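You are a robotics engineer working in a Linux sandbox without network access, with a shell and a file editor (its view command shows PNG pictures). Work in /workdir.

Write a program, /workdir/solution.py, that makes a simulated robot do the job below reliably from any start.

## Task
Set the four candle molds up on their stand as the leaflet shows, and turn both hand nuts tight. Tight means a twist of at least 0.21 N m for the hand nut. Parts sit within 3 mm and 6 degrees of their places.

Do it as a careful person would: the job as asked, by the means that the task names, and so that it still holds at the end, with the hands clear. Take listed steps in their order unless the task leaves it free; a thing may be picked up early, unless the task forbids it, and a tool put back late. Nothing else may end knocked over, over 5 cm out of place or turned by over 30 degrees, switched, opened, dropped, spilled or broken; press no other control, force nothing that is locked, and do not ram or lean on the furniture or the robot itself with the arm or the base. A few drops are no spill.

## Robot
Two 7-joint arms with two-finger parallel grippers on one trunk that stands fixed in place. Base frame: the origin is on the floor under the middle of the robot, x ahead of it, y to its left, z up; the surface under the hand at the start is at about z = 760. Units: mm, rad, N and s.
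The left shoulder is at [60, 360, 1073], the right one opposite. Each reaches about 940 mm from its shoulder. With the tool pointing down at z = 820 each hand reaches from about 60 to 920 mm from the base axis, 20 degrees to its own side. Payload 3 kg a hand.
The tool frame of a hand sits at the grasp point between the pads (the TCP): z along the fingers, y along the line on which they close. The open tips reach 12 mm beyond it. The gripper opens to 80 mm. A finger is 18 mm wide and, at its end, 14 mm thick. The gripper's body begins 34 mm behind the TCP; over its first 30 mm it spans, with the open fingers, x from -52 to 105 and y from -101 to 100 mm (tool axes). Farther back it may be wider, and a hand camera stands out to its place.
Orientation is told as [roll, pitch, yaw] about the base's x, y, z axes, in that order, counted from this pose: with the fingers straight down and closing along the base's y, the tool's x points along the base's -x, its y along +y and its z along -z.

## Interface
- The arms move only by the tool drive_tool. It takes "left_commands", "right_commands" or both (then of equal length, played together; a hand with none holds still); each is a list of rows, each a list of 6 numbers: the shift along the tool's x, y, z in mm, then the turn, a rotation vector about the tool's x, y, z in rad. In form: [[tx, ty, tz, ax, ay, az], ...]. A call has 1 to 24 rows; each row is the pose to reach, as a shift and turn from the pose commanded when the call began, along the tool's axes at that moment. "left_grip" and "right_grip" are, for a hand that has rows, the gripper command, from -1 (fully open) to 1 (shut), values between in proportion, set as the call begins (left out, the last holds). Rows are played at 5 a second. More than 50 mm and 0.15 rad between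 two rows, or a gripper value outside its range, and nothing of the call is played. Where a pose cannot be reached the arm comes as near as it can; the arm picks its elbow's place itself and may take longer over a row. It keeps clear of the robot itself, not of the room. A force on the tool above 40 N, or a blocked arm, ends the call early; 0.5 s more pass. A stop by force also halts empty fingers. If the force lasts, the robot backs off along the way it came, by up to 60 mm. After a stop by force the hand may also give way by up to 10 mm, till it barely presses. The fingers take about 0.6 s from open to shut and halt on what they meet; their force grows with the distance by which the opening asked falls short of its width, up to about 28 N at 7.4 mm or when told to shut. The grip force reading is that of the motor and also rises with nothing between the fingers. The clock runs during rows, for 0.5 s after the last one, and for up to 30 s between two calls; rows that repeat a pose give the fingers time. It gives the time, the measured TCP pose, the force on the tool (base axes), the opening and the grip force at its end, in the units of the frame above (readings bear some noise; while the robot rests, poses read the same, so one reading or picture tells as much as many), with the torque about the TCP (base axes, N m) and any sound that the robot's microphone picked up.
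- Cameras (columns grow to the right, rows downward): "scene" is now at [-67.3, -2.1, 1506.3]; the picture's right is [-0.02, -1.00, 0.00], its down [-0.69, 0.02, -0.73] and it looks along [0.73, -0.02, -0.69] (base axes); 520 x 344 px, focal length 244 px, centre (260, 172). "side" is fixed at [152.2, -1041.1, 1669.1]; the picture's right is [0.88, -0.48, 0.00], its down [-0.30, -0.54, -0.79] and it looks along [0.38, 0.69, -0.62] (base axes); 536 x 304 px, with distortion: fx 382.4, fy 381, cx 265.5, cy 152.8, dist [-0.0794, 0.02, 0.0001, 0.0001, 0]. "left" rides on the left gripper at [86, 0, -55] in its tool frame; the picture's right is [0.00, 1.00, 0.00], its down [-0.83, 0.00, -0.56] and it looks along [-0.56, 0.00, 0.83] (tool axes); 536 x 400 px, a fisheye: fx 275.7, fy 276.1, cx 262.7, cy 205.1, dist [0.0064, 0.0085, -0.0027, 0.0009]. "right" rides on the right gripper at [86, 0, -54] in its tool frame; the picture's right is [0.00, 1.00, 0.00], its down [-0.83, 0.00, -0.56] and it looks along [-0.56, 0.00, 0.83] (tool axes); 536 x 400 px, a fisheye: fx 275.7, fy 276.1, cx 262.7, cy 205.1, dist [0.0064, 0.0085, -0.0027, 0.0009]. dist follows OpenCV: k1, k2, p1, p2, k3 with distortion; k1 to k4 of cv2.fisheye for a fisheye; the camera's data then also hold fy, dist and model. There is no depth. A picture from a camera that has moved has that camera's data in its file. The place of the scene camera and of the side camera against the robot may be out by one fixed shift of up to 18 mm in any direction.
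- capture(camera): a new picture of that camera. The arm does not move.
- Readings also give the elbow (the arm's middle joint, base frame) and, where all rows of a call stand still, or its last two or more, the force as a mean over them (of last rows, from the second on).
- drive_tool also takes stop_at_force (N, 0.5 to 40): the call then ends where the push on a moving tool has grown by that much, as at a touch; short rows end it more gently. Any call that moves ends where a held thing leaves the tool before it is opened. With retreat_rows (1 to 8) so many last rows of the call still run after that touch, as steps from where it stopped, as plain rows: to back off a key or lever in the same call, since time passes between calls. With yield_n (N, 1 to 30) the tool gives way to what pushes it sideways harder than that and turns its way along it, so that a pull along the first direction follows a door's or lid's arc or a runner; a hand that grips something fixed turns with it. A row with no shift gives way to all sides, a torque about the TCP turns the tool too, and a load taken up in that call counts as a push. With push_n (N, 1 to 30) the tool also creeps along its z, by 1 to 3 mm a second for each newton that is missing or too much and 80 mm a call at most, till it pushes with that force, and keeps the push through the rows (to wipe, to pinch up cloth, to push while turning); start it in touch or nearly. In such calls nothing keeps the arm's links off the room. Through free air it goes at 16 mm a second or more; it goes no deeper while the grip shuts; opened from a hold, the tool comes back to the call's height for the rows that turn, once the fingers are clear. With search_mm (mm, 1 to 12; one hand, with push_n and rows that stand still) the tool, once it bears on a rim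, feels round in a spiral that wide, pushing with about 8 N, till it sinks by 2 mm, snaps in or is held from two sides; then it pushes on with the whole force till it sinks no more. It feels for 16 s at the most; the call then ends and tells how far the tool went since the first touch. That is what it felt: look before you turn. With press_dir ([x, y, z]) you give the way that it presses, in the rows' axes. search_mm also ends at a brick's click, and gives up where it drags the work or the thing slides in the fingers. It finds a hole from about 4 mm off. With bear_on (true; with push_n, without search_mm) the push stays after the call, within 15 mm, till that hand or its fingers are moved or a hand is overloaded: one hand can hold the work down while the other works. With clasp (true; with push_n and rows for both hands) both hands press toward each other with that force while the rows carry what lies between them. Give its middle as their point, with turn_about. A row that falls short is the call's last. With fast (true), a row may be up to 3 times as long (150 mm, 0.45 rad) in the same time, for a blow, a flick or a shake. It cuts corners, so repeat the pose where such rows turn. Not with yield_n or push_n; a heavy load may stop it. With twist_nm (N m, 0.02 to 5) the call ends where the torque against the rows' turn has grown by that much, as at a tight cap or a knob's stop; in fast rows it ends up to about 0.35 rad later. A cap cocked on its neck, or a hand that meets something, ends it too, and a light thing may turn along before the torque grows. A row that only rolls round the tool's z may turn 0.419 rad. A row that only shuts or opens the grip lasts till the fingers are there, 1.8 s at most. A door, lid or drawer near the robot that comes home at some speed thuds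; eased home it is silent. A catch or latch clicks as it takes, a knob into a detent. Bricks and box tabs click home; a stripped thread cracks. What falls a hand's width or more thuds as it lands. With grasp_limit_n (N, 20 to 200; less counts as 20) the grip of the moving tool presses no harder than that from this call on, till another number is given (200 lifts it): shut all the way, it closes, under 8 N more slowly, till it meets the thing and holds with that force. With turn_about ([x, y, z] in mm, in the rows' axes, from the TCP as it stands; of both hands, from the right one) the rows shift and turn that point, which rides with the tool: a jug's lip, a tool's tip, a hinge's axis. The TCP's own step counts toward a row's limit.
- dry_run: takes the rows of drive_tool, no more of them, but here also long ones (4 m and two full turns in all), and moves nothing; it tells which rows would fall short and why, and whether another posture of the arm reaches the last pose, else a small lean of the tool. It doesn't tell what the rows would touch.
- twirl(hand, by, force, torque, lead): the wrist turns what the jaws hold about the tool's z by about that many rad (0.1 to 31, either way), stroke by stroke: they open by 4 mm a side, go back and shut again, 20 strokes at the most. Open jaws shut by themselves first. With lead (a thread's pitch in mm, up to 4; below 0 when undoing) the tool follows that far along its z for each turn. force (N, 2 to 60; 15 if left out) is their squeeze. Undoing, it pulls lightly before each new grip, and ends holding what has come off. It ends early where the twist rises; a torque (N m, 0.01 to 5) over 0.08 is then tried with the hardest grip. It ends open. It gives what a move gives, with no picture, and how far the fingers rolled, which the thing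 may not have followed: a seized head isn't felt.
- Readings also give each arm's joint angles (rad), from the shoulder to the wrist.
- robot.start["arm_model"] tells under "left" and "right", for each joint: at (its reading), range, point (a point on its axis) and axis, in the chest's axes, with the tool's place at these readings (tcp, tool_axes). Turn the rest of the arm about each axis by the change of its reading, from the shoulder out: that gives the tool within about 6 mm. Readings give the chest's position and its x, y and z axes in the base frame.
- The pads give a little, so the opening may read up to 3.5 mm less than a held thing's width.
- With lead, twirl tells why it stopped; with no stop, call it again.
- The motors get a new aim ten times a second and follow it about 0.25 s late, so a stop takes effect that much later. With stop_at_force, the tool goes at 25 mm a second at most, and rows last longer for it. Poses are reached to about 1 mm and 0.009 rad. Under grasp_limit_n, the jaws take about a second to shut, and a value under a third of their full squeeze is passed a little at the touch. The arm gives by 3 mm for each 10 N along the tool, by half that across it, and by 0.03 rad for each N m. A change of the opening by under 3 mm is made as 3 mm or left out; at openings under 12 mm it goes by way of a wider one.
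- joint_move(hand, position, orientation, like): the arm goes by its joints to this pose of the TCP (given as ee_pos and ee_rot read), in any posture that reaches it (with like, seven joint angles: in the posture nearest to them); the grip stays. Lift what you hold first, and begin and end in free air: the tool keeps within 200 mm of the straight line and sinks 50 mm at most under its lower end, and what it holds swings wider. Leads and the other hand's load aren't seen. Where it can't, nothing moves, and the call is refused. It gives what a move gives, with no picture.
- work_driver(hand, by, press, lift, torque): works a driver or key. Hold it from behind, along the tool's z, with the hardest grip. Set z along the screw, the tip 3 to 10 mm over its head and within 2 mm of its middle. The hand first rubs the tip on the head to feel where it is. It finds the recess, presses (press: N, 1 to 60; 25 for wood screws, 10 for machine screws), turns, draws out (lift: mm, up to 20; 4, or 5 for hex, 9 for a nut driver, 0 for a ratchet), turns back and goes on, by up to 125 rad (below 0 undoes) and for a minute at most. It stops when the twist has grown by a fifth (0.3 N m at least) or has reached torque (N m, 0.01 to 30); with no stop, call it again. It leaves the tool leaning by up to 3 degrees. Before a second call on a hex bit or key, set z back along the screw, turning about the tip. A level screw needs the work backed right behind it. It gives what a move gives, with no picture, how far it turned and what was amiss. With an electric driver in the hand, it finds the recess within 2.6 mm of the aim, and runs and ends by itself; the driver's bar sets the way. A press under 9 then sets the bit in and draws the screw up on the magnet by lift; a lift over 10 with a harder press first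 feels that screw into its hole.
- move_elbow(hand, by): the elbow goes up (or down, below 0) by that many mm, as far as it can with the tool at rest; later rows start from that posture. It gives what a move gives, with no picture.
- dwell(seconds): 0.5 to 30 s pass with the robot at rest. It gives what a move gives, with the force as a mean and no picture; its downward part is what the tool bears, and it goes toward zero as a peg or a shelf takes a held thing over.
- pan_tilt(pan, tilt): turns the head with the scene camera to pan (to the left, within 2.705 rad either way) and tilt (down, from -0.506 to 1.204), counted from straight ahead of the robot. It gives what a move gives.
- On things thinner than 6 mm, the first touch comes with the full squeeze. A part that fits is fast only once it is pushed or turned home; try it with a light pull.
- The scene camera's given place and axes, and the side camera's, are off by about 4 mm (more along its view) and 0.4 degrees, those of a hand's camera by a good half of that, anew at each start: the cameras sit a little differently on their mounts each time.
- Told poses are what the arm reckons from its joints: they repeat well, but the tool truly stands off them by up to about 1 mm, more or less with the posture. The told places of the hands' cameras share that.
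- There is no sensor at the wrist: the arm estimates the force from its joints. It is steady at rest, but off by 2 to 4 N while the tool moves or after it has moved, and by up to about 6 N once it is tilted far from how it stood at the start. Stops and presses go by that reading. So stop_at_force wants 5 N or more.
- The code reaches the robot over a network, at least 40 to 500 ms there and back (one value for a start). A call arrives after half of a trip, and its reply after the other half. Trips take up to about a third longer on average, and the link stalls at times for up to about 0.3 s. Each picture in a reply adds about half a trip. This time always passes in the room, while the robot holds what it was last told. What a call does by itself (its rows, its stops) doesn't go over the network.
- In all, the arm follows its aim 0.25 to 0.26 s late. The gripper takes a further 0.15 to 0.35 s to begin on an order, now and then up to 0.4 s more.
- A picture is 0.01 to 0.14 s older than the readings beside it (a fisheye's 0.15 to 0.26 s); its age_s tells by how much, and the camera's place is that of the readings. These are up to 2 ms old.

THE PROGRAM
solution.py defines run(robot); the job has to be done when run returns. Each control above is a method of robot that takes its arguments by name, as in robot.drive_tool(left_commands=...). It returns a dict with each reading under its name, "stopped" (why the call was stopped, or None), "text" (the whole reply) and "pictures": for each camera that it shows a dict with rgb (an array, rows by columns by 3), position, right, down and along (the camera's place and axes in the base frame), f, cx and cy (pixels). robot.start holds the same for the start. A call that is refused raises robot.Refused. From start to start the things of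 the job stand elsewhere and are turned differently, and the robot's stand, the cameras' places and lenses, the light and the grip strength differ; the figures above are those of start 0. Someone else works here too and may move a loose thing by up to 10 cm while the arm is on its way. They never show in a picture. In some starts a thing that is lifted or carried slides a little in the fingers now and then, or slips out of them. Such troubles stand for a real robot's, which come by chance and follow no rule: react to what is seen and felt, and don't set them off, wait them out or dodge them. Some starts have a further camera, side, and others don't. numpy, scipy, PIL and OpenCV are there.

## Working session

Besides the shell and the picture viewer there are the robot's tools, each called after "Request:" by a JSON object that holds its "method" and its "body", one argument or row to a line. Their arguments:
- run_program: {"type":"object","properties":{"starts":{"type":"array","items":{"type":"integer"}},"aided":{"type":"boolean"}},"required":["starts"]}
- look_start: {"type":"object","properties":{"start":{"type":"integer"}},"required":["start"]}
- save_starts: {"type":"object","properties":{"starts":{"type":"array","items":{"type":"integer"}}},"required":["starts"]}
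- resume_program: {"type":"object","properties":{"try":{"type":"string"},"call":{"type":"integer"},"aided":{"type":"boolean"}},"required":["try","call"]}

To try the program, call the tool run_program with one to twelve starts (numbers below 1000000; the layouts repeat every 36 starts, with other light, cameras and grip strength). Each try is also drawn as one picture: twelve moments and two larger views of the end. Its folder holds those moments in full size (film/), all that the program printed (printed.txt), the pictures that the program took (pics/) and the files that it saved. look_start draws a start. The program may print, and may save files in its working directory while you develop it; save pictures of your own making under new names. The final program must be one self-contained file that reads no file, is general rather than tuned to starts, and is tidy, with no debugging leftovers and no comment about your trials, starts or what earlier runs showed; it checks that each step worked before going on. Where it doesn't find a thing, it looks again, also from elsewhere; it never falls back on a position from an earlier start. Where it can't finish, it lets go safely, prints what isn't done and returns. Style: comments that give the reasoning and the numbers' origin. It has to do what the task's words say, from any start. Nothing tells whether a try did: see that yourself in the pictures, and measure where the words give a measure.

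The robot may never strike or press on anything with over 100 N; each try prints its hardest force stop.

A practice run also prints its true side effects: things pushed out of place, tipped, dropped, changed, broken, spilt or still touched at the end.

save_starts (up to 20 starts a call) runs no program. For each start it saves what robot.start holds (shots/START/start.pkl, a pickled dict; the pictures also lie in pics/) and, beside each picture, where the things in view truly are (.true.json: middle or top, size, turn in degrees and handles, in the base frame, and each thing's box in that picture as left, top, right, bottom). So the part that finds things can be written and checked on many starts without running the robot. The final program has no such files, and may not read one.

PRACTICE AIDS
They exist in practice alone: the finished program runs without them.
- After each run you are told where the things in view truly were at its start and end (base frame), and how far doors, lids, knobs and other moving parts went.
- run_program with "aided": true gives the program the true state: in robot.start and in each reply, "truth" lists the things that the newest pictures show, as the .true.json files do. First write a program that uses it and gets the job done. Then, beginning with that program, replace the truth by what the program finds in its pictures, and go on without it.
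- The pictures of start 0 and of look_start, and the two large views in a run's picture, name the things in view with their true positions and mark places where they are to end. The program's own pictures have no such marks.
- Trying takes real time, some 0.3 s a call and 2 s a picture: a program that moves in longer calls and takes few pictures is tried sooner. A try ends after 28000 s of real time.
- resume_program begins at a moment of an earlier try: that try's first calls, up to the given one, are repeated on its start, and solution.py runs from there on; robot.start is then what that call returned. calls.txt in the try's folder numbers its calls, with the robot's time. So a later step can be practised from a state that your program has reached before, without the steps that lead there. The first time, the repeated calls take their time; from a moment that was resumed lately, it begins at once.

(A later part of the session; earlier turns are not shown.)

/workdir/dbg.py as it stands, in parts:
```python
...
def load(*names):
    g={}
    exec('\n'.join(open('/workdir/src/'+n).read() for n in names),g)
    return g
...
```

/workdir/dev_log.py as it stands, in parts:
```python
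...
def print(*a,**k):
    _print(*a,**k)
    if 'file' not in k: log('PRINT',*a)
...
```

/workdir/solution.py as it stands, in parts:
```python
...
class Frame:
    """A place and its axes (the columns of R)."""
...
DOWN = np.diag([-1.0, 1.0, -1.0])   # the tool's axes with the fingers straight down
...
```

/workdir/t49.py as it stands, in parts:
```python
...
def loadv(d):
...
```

Request:
{"method": "run_program", "body": {
  "starts": [325,326,328,331,332,335,337,338,340,343,344,347],
  "aided": false
}}

```text
start 325: the program ran to its end; ended at 2292 s after 683 calls; force stops 0; side effects: none; picture: runs/041_start325/film.png
truly, at the start (base frame, mm): mold plug middle [720.0, 55.0, 784.0], turned -90.0 degrees; wick pin middle [860.0, -373.0, 837.0], turned -90.0 degrees; mold tube middle [872.0, 183.0, 812.0], turned 129.0 degrees; mold plug middle [720.0, 130.0, 784.0], turned -90.0 degrees; wick pin middle [858.0, -428.0, 837.0], turned -90.0 degrees; mold tube middle [788.0, 45.0, 812.0], turned -11.0 degrees; mold plug middle [578.0, -40.0, 784.0], turned -146.0 degrees; wick pin middle [812.0, -373.0, 837.0], turned -90.0 degrees; mold tube middle [806.0, 119.0, 812.0], turned -64.0 degrees; mold plug middle [601.0, 63.0, 784.0], turned 160.0 degrees; wick pin middle [811.0, -428.0, 837.0], turned -90.0 degrees; mold tube middle [763.0, 197.0, 812.0], turned 36.0 degrees; clamp bar middle [670.0, -160.0, 789.0], turned -90.0 degrees; hand nut middle [649.0, -369.0, 780.0], turned -82.0 degrees; hand nut middle [712.0, -503.0, 780.0], turned -41.0 degrees; teal t-shirt middle [691.0, 489.0, 791.0], its own corners (two of the hem, then the upper outer ends) [[659.0, 478.0, 769.0], [685.0, 471.0, 761.0], [749.0, 403.0, 761.0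], [664.0, 589.0, 762.0]], the middle of its top edge [735.0, 506.0, 762.0], 21% lying open
truly, at the end (base frame, mm): mold plug middle [807.0, -170.0, 804.0], turned -122.0 degrees; wick pin middle [777.0, 18.0, 857.0], turned -151.0 degrees; mold tube middle [777.0, 20.0, 846.0], turned 145.0 degrees; mold plug middle [778.0, 20.0, 804.0], turned -103.0 degrees; wick pin middle [786.0, -43.0, 857.0], turned -91.0 degrees; mold tube middle [807.0, -170.0, 846.0], turned 97.0 degrees; mold plug middle [789.0, -43.0, 804.0], turned -157.0 degrees; wick pin middle [799.0, -108.0, 857.0], turned -59.0 degrees; mold tube middle [797.0, -107.0, 846.0], turned -73.0 degrees; mold plug middle [797.0, -107.0, 804.0], turned 151.0 degrees; wick pin middle [805.0, -168.0, 857.0], turned -60.0 degrees; mold tube middle [789.0, -44.0, 846.0], turned 14.0 degrees; clamp bar middle [793.0, -76.0, 891.0], turned -82.0 degrees; hand nut middle [812.0, -214.0, 904.0], turned -69.0 degrees; hand nut middle [772.0, 63.0, 904.0], turned 161.0 degrees; teal t-shirt middle [691.0, 489.0, 791.0], its own corners (two of the hem, then the upper outer ends) [[659.0, 478.0, 769.0], [685.0, 471.0, 761.0], [749.0, 403.0, 761.0], [664.0, 589.0, 762.0]], the middle of its top edge [735.0, 506.0, 762.0], 21% lying open
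Looking again: the stand is not where it was seen
Looking again: the stand is not where it was seen
Done.

start 326: the program ran to its end; ended at 3918 s after 1437 calls; force stops 0; side effects: none; picture: runs/041_start326/film.png
truly, at the start (base frame, mm): mold plug middle [720.0, 55.0, 784.0], turned -90.0 degrees; wick pin middle [860.0, -373.0, 837.0], turned -90.0 degrees; mold tube middle [740.0, 133.0, 812.0], turned -30.0 degrees; mold plug middle [869.0, 194.0, 784.0], turned -104.0 degrees; wick pin middle [858.0, -428.0, 837.0], turned -90.0 degrees; mold tube middle [865.0, 130.0, 812.0], turned -90.0 degrees; mold plug middle [687.0, 200.0, 784.0], turned 166.0 degrees; wick pin middle [812.0, -373.0, 837.0], turned -90.0 degrees; mold tube middle [814.0, 54.0, 812.0], turned 36.0 degrees; mold plug middle [581.0, -43.0, 784.0], turned 59.0 degrees; wick pin middle [811.0, -428.0, 837.0], turned -90.0 degrees; mold tube middle [801.0, 182.0, 812.0], turned -115.0 degrees; clamp bar middle [670.0, -160.0, 789.0], turned -90.0 degrees; hand nut middle [665.0, -376.0, 780.0], turned 28.0 degrees; hand nut middle [692.0, -508.0, 780.0], turned -20.0 degrees; teal t-shirt middle [691.0, 489.0, 791.0], its own corners (two of the hem, then the upper outer ends) [[659.0, 478.0, 769.0], [685.0, 471.0, 761.0], [749.0, 403.0, 761.0], [664.0, 589.0, 762.0]], the middle of its top edge [735.0, 506.0, 762.0], 21% lying open
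truly, at the end (base frame, mm): mold plug middle [782.0, -40.0, 804.0], turned -153.0 degrees; wick pin middle [769.0, 20.0, 857.0], turned 95.0 degrees; mold tube middle [794.0, -102.0, 846.0], turned -17.0 degrees; mold plug middle [769.0, 23.0, 804.0], turned -22.0 degrees; wick pin middle [780.0, -40.0, 857.0], turned -87.0 degrees; mold tube middle [769.0, 23.0, 847.0], turned 2.0 degrees; mold plug middle [806.0, -166.0, 804.0], turned 105.0 degrees; wick pin middle [793.0, -101.0, 857.0], turned -60.0 degrees; mold tube middle [782.0, -40.0, 846.0], turned 66.0 degrees; mold plug middle [794.0, -103.0, 804.0], turned 55.0 degrees; wick pin middle [807.0, -164.0, 857.0], turned -39.0 degrees; mold tube middle [805.0, -166.0, 846.0], turned 74.0 degrees; clamp bar middle [787.0, -73.0, 892.0], turned -80.0 degrees; hand nut middle [813.0, -209.0, 904.0], turned -93.0 degrees; hand nut middle [761.0, 66.0, 907.0], turned 57.0 degrees; teal t-shirt middle [691.0, 489.0, 791.0], its own corners (two of the hem, then the upper outer ends) [[659.0, 478.0, 769.0], [685.0, 471.0, 761.0], [749.0, 403.0, 761.0], [664.0, 589.0, 762.0]], the middle of its top edge [735.0, 506.0, 762.0], 21% lying open
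Looking again: the nut is not in the fingers (opening 2.3)
Looking again: the stand is not where it was seen
Looking again: no nut was found that a hand can take to the stand
Looking again: no nut was found that a hand can take to the stand
Looking again: no nut was found that a hand can take to the stand
Looking again: the stand is not where it was seen
Looking again: no nut was found that a hand can take to the stand
Looking again: no nut was found that a hand can take to the stand
Looking again: no nut was found that a hand can take to the stand
Looking again: no nut was found that a hand can take to the stand
Looking again: no nut was found that a hand can take to the stand
Looking again: the stand is not where it was seen
Done.

start 328: the program ran to its end; ended at 2196 s after 704 calls; force stops 0; side effects: none; picture: runs/041_start328/film.png
truly, at the start (base frame, mm): mold plug middle [750.0, 66.0, 784.0], turned -117.0 degrees; wick pin middle [860.0, -373.0, 837.0], turned -90.0 degrees; mold tube middle [817.0, 61.0, 812.0], turned 120.0 degrees; mold plug middle [785.0, 197.0, 784.0], turned -96.0 degrees; wick pin middle [858.0, -428.0, 837.0], turned -90.0 degrees; mold tube middle [859.0, 199.0, 812.0], turned -35.0 degrees; mold plug middle [565.0, -83.0, 780.0], turned 167.0 degrees; wick pin middle [812.0, -373.0, 837.0], turned -90.0 degrees; mold tube middle [707.0, 194.0, 812.0], turned -145.0 degrees; mold plug middle [628.0, 170.0, 784.0], turned 78.0 degrees; wick pin middle [811.0, -428.0, 837.0], turned -90.0 degrees; mold tube middle [877.0, 40.0, 812.0], turned 0.0 degrees; clamp bar middle [670.0, -160.0, 789.0], turned -90.0 degrees; hand nut middle [631.0, -391.0, 780.0], turned -35.0 degrees; hand nut middle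 [712.0, -502.0, 780.0], turned 47.0 degrees; teal t-shirt middle [691.0, 489.0, 791.0], its own corners (two of the hem, then the upper outer ends) [[659.0, 478.0, 769.0], [685.0, 471.0, 761.0], [749.0, 403.0, 761.0], [664.0, 589.0, 762.0]], the middle of its top edge [735.0, 506.0, 762.0], 21% lying open
truly, at the end (base frame, mm): mold plug middle [810.0, -119.0, 804.0], turned 153.0 degrees; wick pin middle [777.0, 4.0, 857.0], turned 100.0 degrees; mold tube middle [810.0, -119.0, 846.0], turned 155.0 degrees; mold plug middle [778.0, 5.0, 804.0], turned -167.0 degrees; wick pin middle [794.0, -56.0, 857.0], turned -85.0 degrees; mold tube middle [827.0, -181.0, 846.0], turned -152.0 degrees; mold plug middle [794.0, -57.0, 804.0], turned 60.0 degrees; wick pin middle [811.0, -118.0, 857.0], turned -63.0 degrees; mold tube middle [794.0, -58.0, 846.0], turned 139.0 degrees; mold plug middle [827.0, -181.0, 804.0], turned -79.0 degrees; wick pin middle [825.0, -180.0, 857.0], turned -49.0 degrees; mold tube middle [778.0, 6.0, 846.0], turned 156.0 degrees; clamp bar middle [802.0, -88.0, 891.0], turned -76.0 degrees; hand nut middle [837.0, -225.0, 904.0], turned -15.0 degrees; hand nut middle [767.0, 46.0, 904.0], turned -103.0 degrees; teal t-shirt middle [691.0, 489.0, 791.0], its own corners (two of the hem, then the upper outer ends) [[659.0, 478.0, 769.0], [685.0, 471.0, 761.0], [749.0, 403.0, 761.0], [664.0, 589.0, 762.0]], the middle of its top edge [735.0, 506.0, 762.0], 21% lying open
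Looking again: the stand is not where it was seen
Looking again: the stand is not where it was seen
Done.

start 331: the program ran to its end; ended at 1499 s after 554 calls; force stops 0; side effects: none; picture: runs/041_start331/film.png
truly, at the start (base frame, mm): mold plug middle [748.0, 58.0, 784.0], turned 93.0 degrees; wick pin middle [860.0, -373.0, 837.0], turned -90.0 degrees; mold tube middle [834.0, 65.0, 812.0], turned -19.0 degrees; mold plug middle [720.0, 130.0, 784.0], turned -90.0 degrees; wick pin middle [858.0, -428.0, 837.0], turned -90.0 degrees; mold tube middle [797.0, 126.0, 812.0], turned -71.0 degrees; mold plug middle [625.0, 164.0, 784.0], turned -4.0 degrees; wick pin middle [812.0, -373.0, 837.0], turned -90.0 degrees; mold tube middle [837.0, 192.0, 812.0], turned 95.0 degrees; mold plug middle [582.0, -63.0, 784.0], turned -131.0 degrees; wick pin middle [811.0, -428.0, 837.0], turned -90.0 degrees; mold tube middle [748.0, 191.0, 812.0], turned -33.0 degrees; clamp bar middle [670.0, -160.0, 789.0], turned -90.0 degrees; hand nut middle [643.0, -376.0, 780.0], turned -142.0 degrees; hand nut middle [712.0, -485.0, 780.0], turned -54.0 degrees; blue project board middle [740.0, -160.0, 780.0], turned -90.0 degrees
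truly, at the end (base frame, mm): mold plug middle [782.0, 8.0, 804.0], turned 127.0 degrees; wick pin middle [780.0, 6.0, 857.0], turned 45.0 degrees; mold tube middle [805.0, -184.0, 846.0], turned -114.0 degrees; mold plug middle [789.0, -57.0, 804.0], turned -175.0 degrees; wick pin middle [788.0, -58.0, 857.0], turned -83.0 degrees; mold tube middle [798.0, -120.0, 846.0], turned -157.0 degrees; mold plug middle [806.0, -184.0, 804.0], turned -157.0 degrees; wick pin middle [796.0, -121.0, 857.0], turned -62.0 degrees; mold tube middle [782.0, 8.0, 846.0], turned 159.0 degrees; mold plug middle [798.0, -121.0, 804.0], turned -133.0 degrees; wick pin middle [803.0, -184.0, 857.0], turned -43.0 degrees; mold tube middle [789.0, -56.0, 846.0], turned -47.0 degrees; clamp bar middle [793.0, -90.0, 891.0], turned -83.0 degrees; hand nut middle [810.0, -228.0, 904.0], turned 174.0 degrees; hand nut middle [776.0, 50.0, 904.0], turned 153.0 degrees; teal t-shirt middle [691.0, 489.0, 791.0], its own corners (two of the hem, then the upper outer ends) [[659.0, 478.0, 769.0], [685.0, 471.0, 761.0], [749.0, 403.0, 761.0], [664.0, 589.0, 762.0]], the middle of its top edge [735.0, 506.0, 762.0], 21% lying open
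Looking again: the stand is not where it was seen
Done.

start 332: the program ran to its end; ended at 2051 s after 725 calls; force stops 0; side effects: none; picture: runs/041_start332/film.png
truly, at the start (base frame, mm): mold plug middle [720.0, 55.0, 784.0], turned -90.0 degrees; wick pin middle [860.0, -373.0, 837.0], turned -90.0 degrees; mold tube middle [799.0, 49.0, 812.0], turned 167.0 degrees; mold plug middle [720.0, 130.0, 784.0], turned -90.0 degrees; wick pin middle [858.0, -428.0, 837.0], turned -90.0 degrees; mold tube middle [821.0, 185.0, 812.0], turned 2.0 degrees; mold plug middle [592.0, 98.0, 784.0], turned -13.0 degrees; wick pin middle [812.0, -373.0, 837.0], turned -90.0 degrees; mold tube middle [691.0, 185.0, 812.0], turned 102.0 degrees; mold plug middle [889.0, 193.0, 784.0], turned -177.0 degrees; wick pin middle [811.0, -428.0, 837.0], turned -90.0 degrees; mold tube middle [795.0, 130.0, 812.0], turned -90.0 degrees; clamp bar middle [670.0, -160.0, 789.0], turned -90.0 degrees; hand nut middle [651.0, -375.0, 780.0], turned 150.0 degrees; hand nut middle [682.0, -495.0, 780.0], turned -83.0 degrees; teal t-shirt middle [691.0, 489.0, 791.0], its own corners (two of the hem, then the upper outer ends) [[659.0, 478.0, 769.0], [685.0, 472.0, 761.0], [749.0, 403.0, 761.0], [664.0, 589.0, 762.0]], the middle of its top edge [734.0, 506.0, 762.0], 21% lying open
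truly, at the end (base frame, mm): mold plug middle [784.0, -42.0, 804.0], turned -170.0 degrees; wick pin middle [773.0, 18.0, 857.0], turned -140.0 degrees; mold tube middle [769.0, 20.0, 847.0], turned -105.0 degrees; mold plug middle [809.0, -168.0, 804.0], turned -171.0 degrees; wick pin middle [785.0, -44.0, 857.0], turned -78.0 degrees; mold tube middle [809.0, -168.0, 846.0], turned -119.0 degrees; mold plug middle [797.0, -104.0, 804.0], turned -22.0 degrees; wick pin middle [796.0, -107.0, 857.0], turned -58.0 degrees; mold tube middle [798.0, -104.0, 846.0], turned 33.0 degrees; mold plug middle [771.0, 20.0, 804.0], turned 175.0 degrees; wick pin middle [808.0, -166.0, 857.0], turned -53.0 degrees; mold tube middle [785.0, -41.0, 847.0], turned -79.0 degrees; clamp bar middle [791.0, -74.0, 892.0], turned -79.0 degrees; hand nut middle [817.0, -211.0, 904.0], turned -14.0 degrees; hand nut middle [763.0, 63.0, 906.0], turned -48.0 degrees; teal t-shirt middle [691.0, 489.0, 791.0], its own corners (two of the hem, then the upper outer ends) [[659.0, 478.0, 769.0], [685.0, 472.0, 761.0], [749.0, 403.0, 761.0], [664.0, 589.0, 762.0]], the middle of its top edge [734.0, 506.0, 762.0], 21% lying open
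Looking again: a plug is not where it was seen
Looking again: the stand is not where it was seen
Looking again: the nut is not seen in its place
Done.

start 335: the program ran to its end; ended at 1620 s after 763 calls; force stops 1, the hardest at 40 N; side effects: none; picture: runs/041_start335/film.png
truly, at the start (base frame, mm): mold plug middle [720.0, 105.0, 784.0], turned -90.0 degrees; wick pin middle [860.0, -323.0, 837.0], turned -90.0 degrees; mold tube middle [869.0, 250.0, 812.0], turned 113.0 degrees; mold plug middle [720.0, 169.0, 784.0], turned 105.0 degrees; wick pin middle [858.0, -378.0, 837.0], turned -90.0 degrees; mold tube middle [777.0, 122.0, 812.0], turned -86.0 degrees; mold plug middle [576.0, 120.0, 784.0], turned -154.0 degrees; wick pin middle [812.0, -323.0, 837.0], turned -90.0 degrees; mold tube middle [728.0, 243.0, 812.0], turned 6.0 degrees; mold plug middle [607.0, -32.0, 784.0], turned -77.0 degrees; wick pin middle [811.0, -378.0, 837.0], turned -90.0 degrees; mold tube middle [832.0, 163.0, 812.0], turned 11.0 degrees; clamp bar middle [670.0, -110.0, 789.0], turned -90.0 degrees; hand nut middle [665.0, -342.0, 780.0], turned -90.0 degrees; hand nut middle [698.0, -417.0, 780.0], turned 71.0 degrees; teal t-shirt middle [691.0, 539.0, 791.0], its own corners (two of the hem, then the upper outer ends) [[659.0, 528.0, 769.0], [685.0, 521.0, 761.0], [749.0, 453.0, 761.0], [664.0, 639.0, 762.0]], the middle of its top edge [735.0, 556.0, 762.0], 21% lying open
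truly, at the end (base frame, mm): mold plug middle [800.0, -66.0, 804.0], turned -153.0 degrees; wick pin middle [793.0, -2.0, 857.0], turned -92.0 degrees; mold tube middle [816.0, -192.0, 846.0], turned 15.0 degrees; mold plug middle [794.0, -2.0, 804.0], turned 132.0 degrees; wick pin middle [798.0, -66.0, 857.0], turned -52.0 degrees; mold tube middle [795.0, -3.0, 847.0], turned 172.0 degrees; mold plug middle [808.0, -130.0, 804.0], turned 179.0 degrees; wick pin middle [806.0, -131.0, 857.0], turned -67.0 degrees; mold tube middle [802.0, -66.0, 847.0], turned -109.0 degrees; mold plug middle [816.0, -192.0, 804.0], turned 0.0 degrees; wick pin middle [814.0, -193.0, 857.0], turned -49.0 degrees; mold tube middle [809.0, -131.0, 846.0], turned 17.0 degrees; clamp bar middle [804.0, -98.0, 892.0], turned -83.0 degrees; hand nut middle [822.0, -237.0, 912.0], turned -101.0 degrees; hand nut middle [787.0, 41.0, 911.0], turned 10.0 degrees; teal t-shirt middle [691.0, 539.0, 791.0], its own corners (two of the hem, then the upper outer ends) [[659.0, 528.0, 769.0], [685.0, 521.0, 761.0], [749.0, 453.0, 761.0], [664.0, 639.0, 762.0]], the middle of its top edge [735.0, 556.0, 762.0], 21% lying open
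Looking again: the bar is not seen in its place
Looking again: the nut is not in the fingers (opening 0.0)
Looking again: the nut does not stand where it was set down
Looking again: the nut does not stand where it was set down
Looking again: the nut is not in the fingers (opening 0.0)
Looking again: the nut does not stand where it was set down
Looking again: no nut was found that a hand can take to the stand
Looking again: the stand is not where it was seen
Not done: 1 nut(s) not in place, the nuts not tight, 4 pin(s) not seen within 3 mm

start 337: the program ran to its end; ended at 1744 s after 668 calls; force stops 0; side effects: none; picture: runs/041_start337/film.png
truly, at the start (base frame, mm): mold plug middle [726.0, 36.0, 784.0], turned 12.0 degrees; wick pin middle [860.0, -373.0, 837.0], turned -90.0 degrees; mold tube middle [865.0, 55.0, 812.0], turned -90.0 degrees; mold plug middle [751.0, 199.0, 784.0], turned -39.0 degrees; wick pin middle [858.0, -428.0, 837.0], turned -90.0 degrees; mold tube middle [814.0, 119.0, 812.0], turned -25.0 degrees; mold plug middle [609.0, 124.0, 784.0], turned -79.0 degrees; wick pin middle [812.0, -373.0, 837.0], turned -90.0 degrees; mold tube middle [795.0, 55.0, 812.0], turned -90.0 degrees; mold plug middle [603.0, -61.0, 784.0], turned -59.0 degrees; wick pin middle [811.0, -428.0, 837.0], turned -90.0 degrees; mold tube middle [727.0, 126.0, 812.0], turned -127.0 degrees; clamp bar middle [670.0, -160.0, 789.0], turned -90.0 degrees; hand nut middle [626.0, -390.0, 780.0], turned 45.0 degrees; hand nut middle [699.0, -490.0, 780.0], turned -126.0 degrees; teal t-shirt middle [691.0, 489.0, 791.0], its own corners (two of the hem, then the upper outer ends) [[659.0, 478.0, 769.0], [685.0, 471.0, 761.0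], [749.0, 403.0, 761.0], [664.0, 589.0, 762.0]], the middle of its top edge [735.0, 506.0, 762.0], 21% lying open
truly, at the end (base frame, mm): mold plug middle [822.0, -188.0, 804.0], turned -65.0 degrees; wick pin middle [780.0, -2.0, 857.0], turned -70.0 degrees; mold tube middle [780.0, 0.0, 846.0], turned 3.0 degrees; mold plug middle [780.0, 0.0, 804.0], turned 61.0 degrees; wick pin middle [792.0, -62.0, 857.0], turned -89.0 degrees; mold tube middle [808.0, -125.0, 846.0], turned -34.0 degrees; mold plug middle [808.0, -125.0, 804.0], turned -57.0 degrees; wick pin middle [808.0, -127.0, 857.0], turned -58.0 degrees; mold tube middle [794.0, -62.0, 846.0], turned -119.0 degrees; mold plug middle [794.0, -62.0, 804.0], turned 12.0 degrees; wick pin middle [819.0, -187.0, 857.0], turned -47.0 degrees; mold tube middle [822.0, -187.0, 846.0], turned -27.0 degrees; clamp bar middle [801.0, -94.0, 891.0], turned -78.0 degrees; hand nut middle [770.0, 42.0, 904.0], turned -160.0 degrees; hand nut middle [830.0, -231.0, 904.0], turned -140.0 degrees; teal t-shirt middle [691.0, 489.0, 791.0], its own corners (two of the hem, then the upper outer ends) [[659.0, 478.0, 769.0], [685.0, 471.0, 761.0], [749.0, 403.0, 761.0], [664.0, 589.0, 762.0]], the middle of its top edge [735.0, 506.0, 762.0], 21% lying open
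Looking again: the right arm did not get to its goal: stopped in row 4 (right hand): the held thing left the tool; the commanded pose is now the measured one
Looking again: the stand is not where it was seen
Looking again: the stand is not where it was seen
Done.

start 338: the program ran to its end; ended at 1699 s after 616 calls; force stops 0; side effects: none; picture: runs/041_start338/film.png
truly, at the start (base frame, mm): mold plug middle [728.0, 126.0, 784.0], turned -113.0 degrees; wick pin middle [860.0, -373.0, 837.0], turned -90.0 degrees; mold tube middle [840.0, 57.0, 812.0], turned 78.0 degrees; mold plug middle [691.0, 198.0, 784.0], turned 177.0 degrees; wick pin middle [858.0, -428.0, 837.0], turned -90.0 degrees; mold tube middle [774.0, 199.0, 812.0], turned -7.0 degrees; mold plug middle [577.0, 45.0, 784.0], turned 45.0 degrees; wick pin middle [812.0, -373.0, 837.0], turned -90.0 degrees; mold tube middle [878.0, 122.0, 812.0], turned -179.0 degrees; mold plug middle [617.0, 150.0, 784.0], turned -146.0 degrees; wick pin middle [811.0, -428.0, 837.0], turned -90.0 degrees; mold tube middle [880.0, 193.0, 812.0], turned -94.0 degrees; clamp bar middle [670.0, -160.0, 789.0], turned -90.0 degrees; hand nut middle [584.0, -193.0, 780.0], turned -161.0 degrees; hand nut middle [683.0, -514.0, 780.0], turned -141.0 degrees
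truly, at the end (base frame, mm): mold plug middle [792.0, -62.0, 804.0], turned 176.0 degrees; wick pin middle [780.0, -2.0, 857.0], turned -109.0 degrees; mold tube middle [804.0, -126.0, 846.0], turned 119.0 degrees; mold plug middle [779.0, 0.0, 804.0], turned 176.0 degrees; wick pin middle [790.0, -63.0, 857.0], turned -88.0 degrees; mold tube middle [792.0, -62.0, 846.0], turned -6.0 degrees; mold plug middle [804.0, -126.0, 804.0], turned 37.0 degrees; wick pin middle [806.0, -125.0, 857.0], turned -59.0 degrees; mold tube middle [778.0, 0.0, 846.0], turned 9.0 degrees; mold plug middle [817.0, -187.0, 804.0], turned -64.0 degrees; wick pin middle [815.0, -188.0, 857.0], turned -43.0 degrees; mold tube middle [817.0, -187.0, 846.0], turned -56.0 degrees; clamp bar middle [797.0, -94.0, 891.0], turned -79.0 degrees; hand nut middle [770.0, 43.0, 904.0], turned -17.0 degrees; hand nut middle [825.0, -231.0, 904.0], turned -115.0 degrees; teal t-shirt middle [691.0, 489.0, 791.0], its own corners (two of the hem, then the upper outer ends) [[659.0, 478.0, 769.0], [685.0, 471.0, 761.0], [749.0, 403.0, 761.0], [664.0, 589.0, 762.0]], the middle of its top edge [735.0, 506.0, 762.0], 21% lying open
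Looking again: the left arm did not get to its goal: stopped in row 23 (left hand): the held thing left the tool; the commanded pose is now the measured one
Looking again: the stand is not where it was seen
Done.

start 340: the program ran to its end; ended at 2110 s after 721 calls; force stops 0; side effects: none; picture: runs/041_start340/film.png
truly, at the start (base frame, mm): mold plug middle [862.0, 197.0, 784.0], turned 167.0 degrees; wick pin middle [860.0, -373.0, 837.0], turned -90.0 degrees; mold tube middle [865.0, 55.0, 812.0], turned -90.0 degrees; mold plug middle [709.0, 172.0, 784.0], turned 93.0 degrees; wick pin middle [858.0, -428.0, 837.0], turned -90.0 degrees; mold tube middle [862.0, 110.0, 812.0], turned 106.0 degrees; mold plug middle [593.0, -66.0, 784.0], turned 40.0 degrees; wick pin middle [812.0, -373.0, 837.0], turned -90.0 degrees; mold tube middle [795.0, 82.0, 812.0], turned -91.0 degrees; mold plug middle [616.0, 110.0, 784.0], turned -22.0 degrees; wick pin middle [811.0, -428.0, 837.0], turned -90.0 degrees; mold tube middle [736.0, 88.0, 812.0], turned 167.0 degrees; clamp bar middle [670.0, -160.0, 789.0], turned -90.0 degrees; hand nut middle [734.0, -410.0, 780.0], turned -56.0 degrees; hand nut middle [658.0, -511.0, 780.0], turned -139.0 degrees; blue project board middle [740.0, -160.0, 780.0], turned -90.0 degrees
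truly, at the end (base frame, mm): mold plug middle [777.0, 0.0, 804.0], turned -89.0 degrees; wick pin middle [778.0, 2.0, 857.0], turned 143.0 degrees; mold tube middle [777.0, 1.0, 846.0], turned 45.0 degrees; mold plug middle [832.0, -182.0, 804.0], turned 44.0 degrees; wick pin middle [797.0, -59.0, 857.0], turned -87.0 degrees; mold tube middle [833.0, -182.0, 846.0], turned 11.0 degrees; mold plug middle [797.0, -60.0, 804.0], turned 105.0 degrees; wick pin middle [814.0, -120.0, 857.0], turned -51.0 degrees; mold tube middle [797.0, -59.0, 846.0], turned -65.0 degrees; mold plug middle [815.0, -121.0, 804.0], turned -63.0 degrees; wick pin middle [834.0, -183.0, 857.0], turned -42.0 degrees; mold tube middle [816.0, -121.0, 846.0], turned -156.0 degrees; clamp bar middle [805.0, -90.0, 891.0], turned -74.0 degrees; hand nut middle [846.0, -225.0, 904.0], turned -6.0 degrees; hand nut middle [765.0, 43.0, 904.0], turned 70.0 degrees; teal t-shirt middle [691.0, 489.0, 791.0], its own corners (two of the hem, then the upper outer ends) [[659.0, 478.0, 769.0], [685.0, 472.0, 761.0], [749.0, 403.0, 761.0], [664.0, 589.0, 762.0]], the middle of its top edge [734.0, 506.0, 762.0], 21% lying open
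truly, parts that move: top right desk drawer slides from 0 (shut) to 297 (open) mm: 0 at the start, 0 to 0 on the way, 0 at the end
Looking again: the stand is not where it was seen
Looking again: the stand is not where it was seen
Done.

start 343: the program ran to its end; ended at 2072 s after 772 calls; force stops 0; side effects: none; picture: runs/041_start343/film.png
truly, at the start (base frame, mm): mold plug middle [741.0, 202.0, 784.0], turned -146.0 degrees; wick pin middle [860.0, -373.0, 837.0], turned -90.0 degrees; mold tube middle [865.0, 55.0, 812.0], turned -90.0 degrees; mold plug middle [725.0, 111.0, 784.0], turned -113.0 degrees; wick pin middle [858.0, -428.0, 837.0], turned -90.0 degrees; mold tube middle [851.0, 199.0, 812.0], turned -138.0 degrees; mold plug middle [657.0, 125.0, 784.0], turned -103.0 degrees; wick pin middle [812.0, -373.0, 837.0], turned -90.0 degrees; mold tube middle [795.0, 55.0, 812.0], turned -90.0 degrees; mold plug middle [636.0, 215.0, 780.0], turned -32.0 degrees; wick pin middle [811.0, -428.0, 837.0], turned -90.0 degrees; mold tube middle [795.0, 130.0, 812.0], turned -90.0 degrees; clamp bar middle [670.0, -160.0, 789.0], turned -90.0 degrees; hand nut middle [738.0, -358.0, 780.0], turned 20.0 degrees; hand nut middle [657.0, -540.0, 775.0], turned 177.0 degrees; blue project board middle [740.0, -160.0, 780.0], turned -90.0 degrees
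truly, at the end (base frame, mm): mold plug middle [818.0, -192.0, 804.0], turned 155.0 degrees; wick pin middle [777.0, -4.0, 857.0], turned -131.0 degrees; mold tube middle [778.0, -4.0, 846.0], turned 22.0 degrees; mold plug middle [793.0, -65.0, 804.0], turned -172.0 degrees; wick pin middle [793.0, -68.0, 857.0], turned -88.0 degrees; mold tube middle [818.0, -192.0, 846.0], turned 93.0 degrees; mold plug middle [806.0, -128.0, 804.0], turned -162.0 degrees; wick pin middle [806.0, -131.0, 857.0], turned -66.0 degrees; mold tube middle [793.0, -65.0, 846.0], turned -79.0 degrees; mold plug middle [779.0, -4.0, 805.0], turned -97.0 degrees; wick pin middle [816.0, -191.0, 857.0], turned -49.0 degrees; mold tube middle [806.0, -128.0, 846.0], turned -99.0 degrees; clamp bar middle [799.0, -96.0, 891.0], turned -79.0 degrees; hand nut middle [825.0, -235.0, 904.0], turned 37.0 degrees; hand nut middle [772.0, 40.0, 905.0], turned 132.0 degrees; teal t-shirt middle [691.0, 489.0, 791.0], its own corners (two of the hem, then the upper outer ends) [[659.0, 478.0, 769.0], [685.0, 471.0, 761.0], [749.0, 403.0, 761.0], [664.0, 589.0, 762.0]], the middle of its top edge [735.0, 506.0, 762.0], 21% lying open
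truly, parts that move: top right desk drawer slides from 0 (shut) to 297 (open) mm: 0 at the start, 0 to 0 on the way, 0 at the end
Looking again: the right arm did not get to its goal: stopped in row 4 (right hand): the held thing left the tool; the commanded pose is now the measured one
Looking again: the stand is not where it was seen
Looking again: the stand is not where it was seen
Done.

start 344: the program ran to its end; ended at 1722 s after 681 calls; force stops 0; side effects: none; picture: runs/041_start344/film.png
truly, at the start (base frame, mm): mold plug middle [876.0, 148.0, 784.0], turned 176.0 degrees; wick pin middle [860.0, -373.0, 837.0], turned -90.0 degrees; mold tube middle [865.0, 55.0, 812.0], turned -90.0 degrees; mold plug middle [740.0, 171.0, 784.0], turned 87.0 degrees; wick pin middle [858.0, -428.0, 837.0], turned -90.0 degrees; mold tube middle [809.0, 189.0, 812.0], turned 91.0 degrees; mold plug middle [566.0, -77.0, 781.0], turned 104.0 degrees; wick pin middle [812.0, -373.0, 837.0], turned -90.0 degrees; mold tube middle [743.0, 54.0, 812.0], turned 80.0 degrees; mold plug middle [676.0, 175.0, 784.0], turned 178.0 degrees; wick pin middle [811.0, -428.0, 837.0], turned -90.0 degrees; mold tube middle [795.0, 130.0, 812.0], turned -90.0 degrees; clamp bar middle [670.0, -160.0, 789.0], turned -90.0 degrees; hand nut middle [597.0, -421.0, 780.0], turned -128.0 degrees; hand nut middle [672.0, -512.0, 780.0], turned -153.0 degrees; blue project board middle [740.0, -160.0, 780.0], turned -90.0 degrees
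truly, at the end (base frame, mm): mold plug middle [779.0, 0.0, 804.0], turned -110.0 degrees; wick pin middle [778.0, -2.0, 857.0], turned 120.0 degrees; mold tube middle [780.0, 1.0, 846.0], turned 13.0 degrees; mold plug middle [817.0, -188.0, 804.0], turned 107.0 degrees; wick pin middle [793.0, -66.0, 857.0], turned -86.0 degrees; mold tube middle [818.0, -188.0, 846.0], turned -118.0 degrees; mold plug middle [793.0, -63.0, 804.0], turned -2.0 degrees; wick pin middle [805.0, -124.0, 857.0], turned -56.0 degrees; mold tube middle [793.0, -64.0, 846.0], turned 125.0 degrees; mold plug middle [806.0, -127.0, 804.0], turned 70.0 degrees; wick pin middle [815.0, -189.0, 857.0], turned -44.0 degrees; mold tube middle [806.0, -126.0, 846.0], turned -88.0 degrees; clamp bar middle [798.0, -94.0, 891.0], turned -79.0 degrees; hand nut middle [825.0, -233.0, 904.0], turned -97.0 degrees; hand nut middle [771.0, 42.0, 904.0], turned 7.0 degrees; teal t-shirt middle [691.0, 489.0, 791.0], its own corners (two of the hem, then the upper outer ends) [[659.0, 478.0, 769.0], [685.0, 472.0, 761.0], [749.0, 403.0, 761.0], [664.0, 589.0, 762.0]], the middle of its top edge [734.0, 506.0, 762.0], 21% lying open
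truly, parts that move: top right desk drawer slides from 0 (shut) to 297 (open) mm: 0 at the start, 0 to 0 on the way, 0 at the end
Looking again: the stand is not where it was seen
Looking again: the stand is not where it was seen
Done.

start 347: the program ran to its end; ended at 2791 s after 1088 calls; force stops 0; side effects: none; picture: runs/041_start347/film.png
truly, at the start (base frame, mm): mold plug middle [830.0, 202.0, 784.0], turned -84.0 degrees; wick pin middle [860.0, -373.0, 837.0], turned -90.0 degrees; mold tube middle [865.0, 55.0, 812.0], turned -90.0 degrees; mold plug middle [720.0, 130.0, 784.0], turned -90.0 degrees; wick pin middle [858.0, -428.0, 837.0], turned -90.0 degrees; mold tube middle [865.0, 130.0, 812.0], turned -90.0 degrees; mold plug middle [601.0, 195.0, 784.0], turned -134.0 degrees; wick pin middle [812.0, -373.0, 837.0], turned -90.0 degrees; mold tube middle [805.0, 136.0, 812.0], turned -29.0 degrees; mold plug middle [565.0, 28.0, 780.0], turned -127.0 degrees; wick pin middle [811.0, -428.0, 837.0], turned -90.0 degrees; mold tube middle [695.0, 198.0, 812.0], turned -55.0 degrees; clamp bar middle [670.0, -160.0, 789.0], turned -90.0 degrees; hand nut middle [614.0, -421.0, 780.0], turned 118.0 degrees; hand nut middle [659.0, -517.0, 780.0], turned 42.0 degrees; blue project board middle [740.0, -160.0, 780.0], turned -90.0 degrees
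truly, at the end (base frame, mm): mold plug middle [784.0, 9.0, 805.0], turned 13.0 degrees; wick pin middle [786.0, 12.0, 858.0], turned -165.0 degrees; mold tube middle [785.0, 11.0, 847.0], turned 18.0 degrees; mold plug middle [826.0, -180.0, 804.0], turned 177.0 degrees; wick pin middle [798.0, -57.0, 857.0], turned -83.0 degrees; mold tube middle [811.0, -117.0, 846.0], turned 15.0 degrees; mold plug middle [797.0, -55.0, 804.0], turned 139.0 degrees; wick pin middle [813.0, -119.0, 857.0], turned -60.0 degrees; mold tube middle [797.0, -55.0, 846.0], turned -36.0 degrees; mold plug middle [811.0, -117.0, 804.0], turned 120.0 degrees; wick pin middle [824.0, -180.0, 857.0], turned -52.0 degrees; mold tube middle [826.0, -179.0, 846.0], turned 5.0 degrees; clamp bar middle [804.0, -88.0, 891.0], turned -77.0 degrees; hand nut middle [835.0, -223.0, 904.0], turned -26.0 degrees; hand nut middle [773.0, 50.0, 906.0], turned -72.0 degrees; teal t-shirt middle [691.0, 489.0, 791.0], its own corners (two of the hem, then the upper outer ends) [[659.0, 478.0, 769.0], [685.0, 471.0, 761.0], [749.0, 403.0, 761.0], [664.0, 589.0, 762.0]], the middle of its top edge [735.0, 506.0, 762.0], 21% lying open
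truly, parts that move: top right desk drawer slides from 0 (shut) to 297 (open) mm: 0 at the start, 0 to 0 on the way, 0 at the end
Looking again: the nut is not seen in its place
Looking again: the stand is not where it was seen
Looking again: a pin is not seen in its place
Looking again: the fingers met something on the way to a pin
Looking again: a pin is not seen in its place
Looking again: a pin is not seen in its place
Looking again: a pin is not seen in its place
Looking again: a pin is not seen in its place
Looking again: a pin is not seen in its place
Not done: 1 pin(s) not seen within 3 mm
```

```bash
cd /workdir && cp final_037.py solution.py; awk '{printf "%s:%s:%s ", $1,$2,substr($4,1,3)}' runs/041_start331/calls.txt | tr ' ' '\n' | awk -F: '$1>=345 && $1<=440' | tr '\n' ' '; python3 - <<'E'
import pickle,glob
s=pickle.load(open(sorted(glob.glob('shots/*/start.pkl'))[0],'rb'))
for h in ('left','right'): print(h,s['arm_model'][h]['range'])
from t49 import *
for v in loadv('runs/041_start331'):
    if 380<v.n<480: print(v.name,v.tool.p.round(0),round(Frame(R=v.tool.R@DOWN).yaw),round(Frame(R=v.tool.R@DOWN).tilt,1),end=' | ')
E
```

```text
345:635.4:twi 346:640.3:dri 347:642.9:twi 348:644.3:dri 349:647.1:dri 350:648.9:dri 351:649.0:cap 352:650.2:dri 353:652.0:dri 354:657.5:dri 355:659.6:dri 356:659.7:cap 357:662.5:dri 358:664.1:dri 359:664.2:cap 360:667.8:dri 361:667.9:cap 362:671.5:dri 363:671.6:cap 364:674.0:dri 365:674.1:cap 366:676.0:dri 367:676.0:cap 368:679.9:dri 369:680.0:cap 370:682.8:dri 371:684.5:dri 372:688.1:dri 373:688.2:cap 374:690.0:dri 375:690.1:cap 376:693.2:dri 377:693.2:cap 378:696.9:dri 379:697.0:cap 380:701.3:dri 381:702.9:dri 382:702.9:cap 383:705.3:dri 384:707.9:dri 385:710.9:dri 386:719.3:twi 387:724.1:dri 388:739.2:twi 389:740.6:dri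 390:742.2:dri 391:743.4:dri 392:743.4:cap 393:745.6:dri 394:748.2:dri 395:751.2:dri 396:759.3:twi 397:764.1:dri 398:772.5:twi 399:777.3:dri 400:785.6:twi 401:790.5:dri 402:798.5:twi 403:803.4:dri 404:811.7:twi 405:816.5:dri 406:824.9:twi 407:829.7:dri 408:838.1:twi 409:842.9:dri 410:851.3:twi 411:856.1:dri 412:864.6:twi 413:869.4:dri 414:877.9:twi 415:882.6:dri 416:891.0:twi 417:895.8:dri 418:904.2:twi 419:909.0:dri 420:917.4:twi 421:918.8:dri 422:923.4:dri 423:924.6:dri 424:924.6:cap 425:927.0:dri 426:929.6:dri 427:932.6:dri 428:941.0:twi 429:945.8:dri 430:953.9:twi 431:958.6:dri 432:967.5:twi 433:972.3:dri 434:981.4:twi 435:986.2:dri 436:995.1:twi 437:999.9:dri 438:1008.3:twi 439:1013.1:dri 440:1022.8:twi left [[-2.86234, 2.86234], [-1.72788, 1.72788], [-2.86234, 2.86234], [0.10472, 3.03687], [-2.86234, 2.86234], [-0.57596, 3.12414], [-3.64774, 2.07694]]
right [[-2.86234, 2.86234], [-1.72788, 1.72788], [-2.86234, 2.86234], [0.10472, 3.03687], [-2.86234, 2.86234], [-0.57596, 3.12414], [-3.64774, 2.07694]]
393_right [799. -21. 952.] -140 5.1 | 399_right [ 681. -170. 1040.] 0 9.1 | 402_right [ 760. -160.  972.] 0 0.0 | 404_right [ 770. -189.  962.] 90 9.5 | 406_right [ 790. -101.  961.] 180 24.6 | 408_right [ 779. -359.  972.] 170 19.6 | 410_right [ 688. -490.  972.] 160 9.2 | 412_right [ 800. -410.  972.] 60 0.0 | 416_left [771. 139. 973.] -180 24.8 | 418_left [678.  61. 972.] 180 14.5 | 421_left [748.   6. 972.] -110 9.3 | 423_left [730.  20. 972.] -20 0.0 | 426_left [789.  26. 953.] -51 1.8 | 437_left [791.  25. 953.] -51 0.0 | 473_left [782.  42. 952.] -47 1.4 | 
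```

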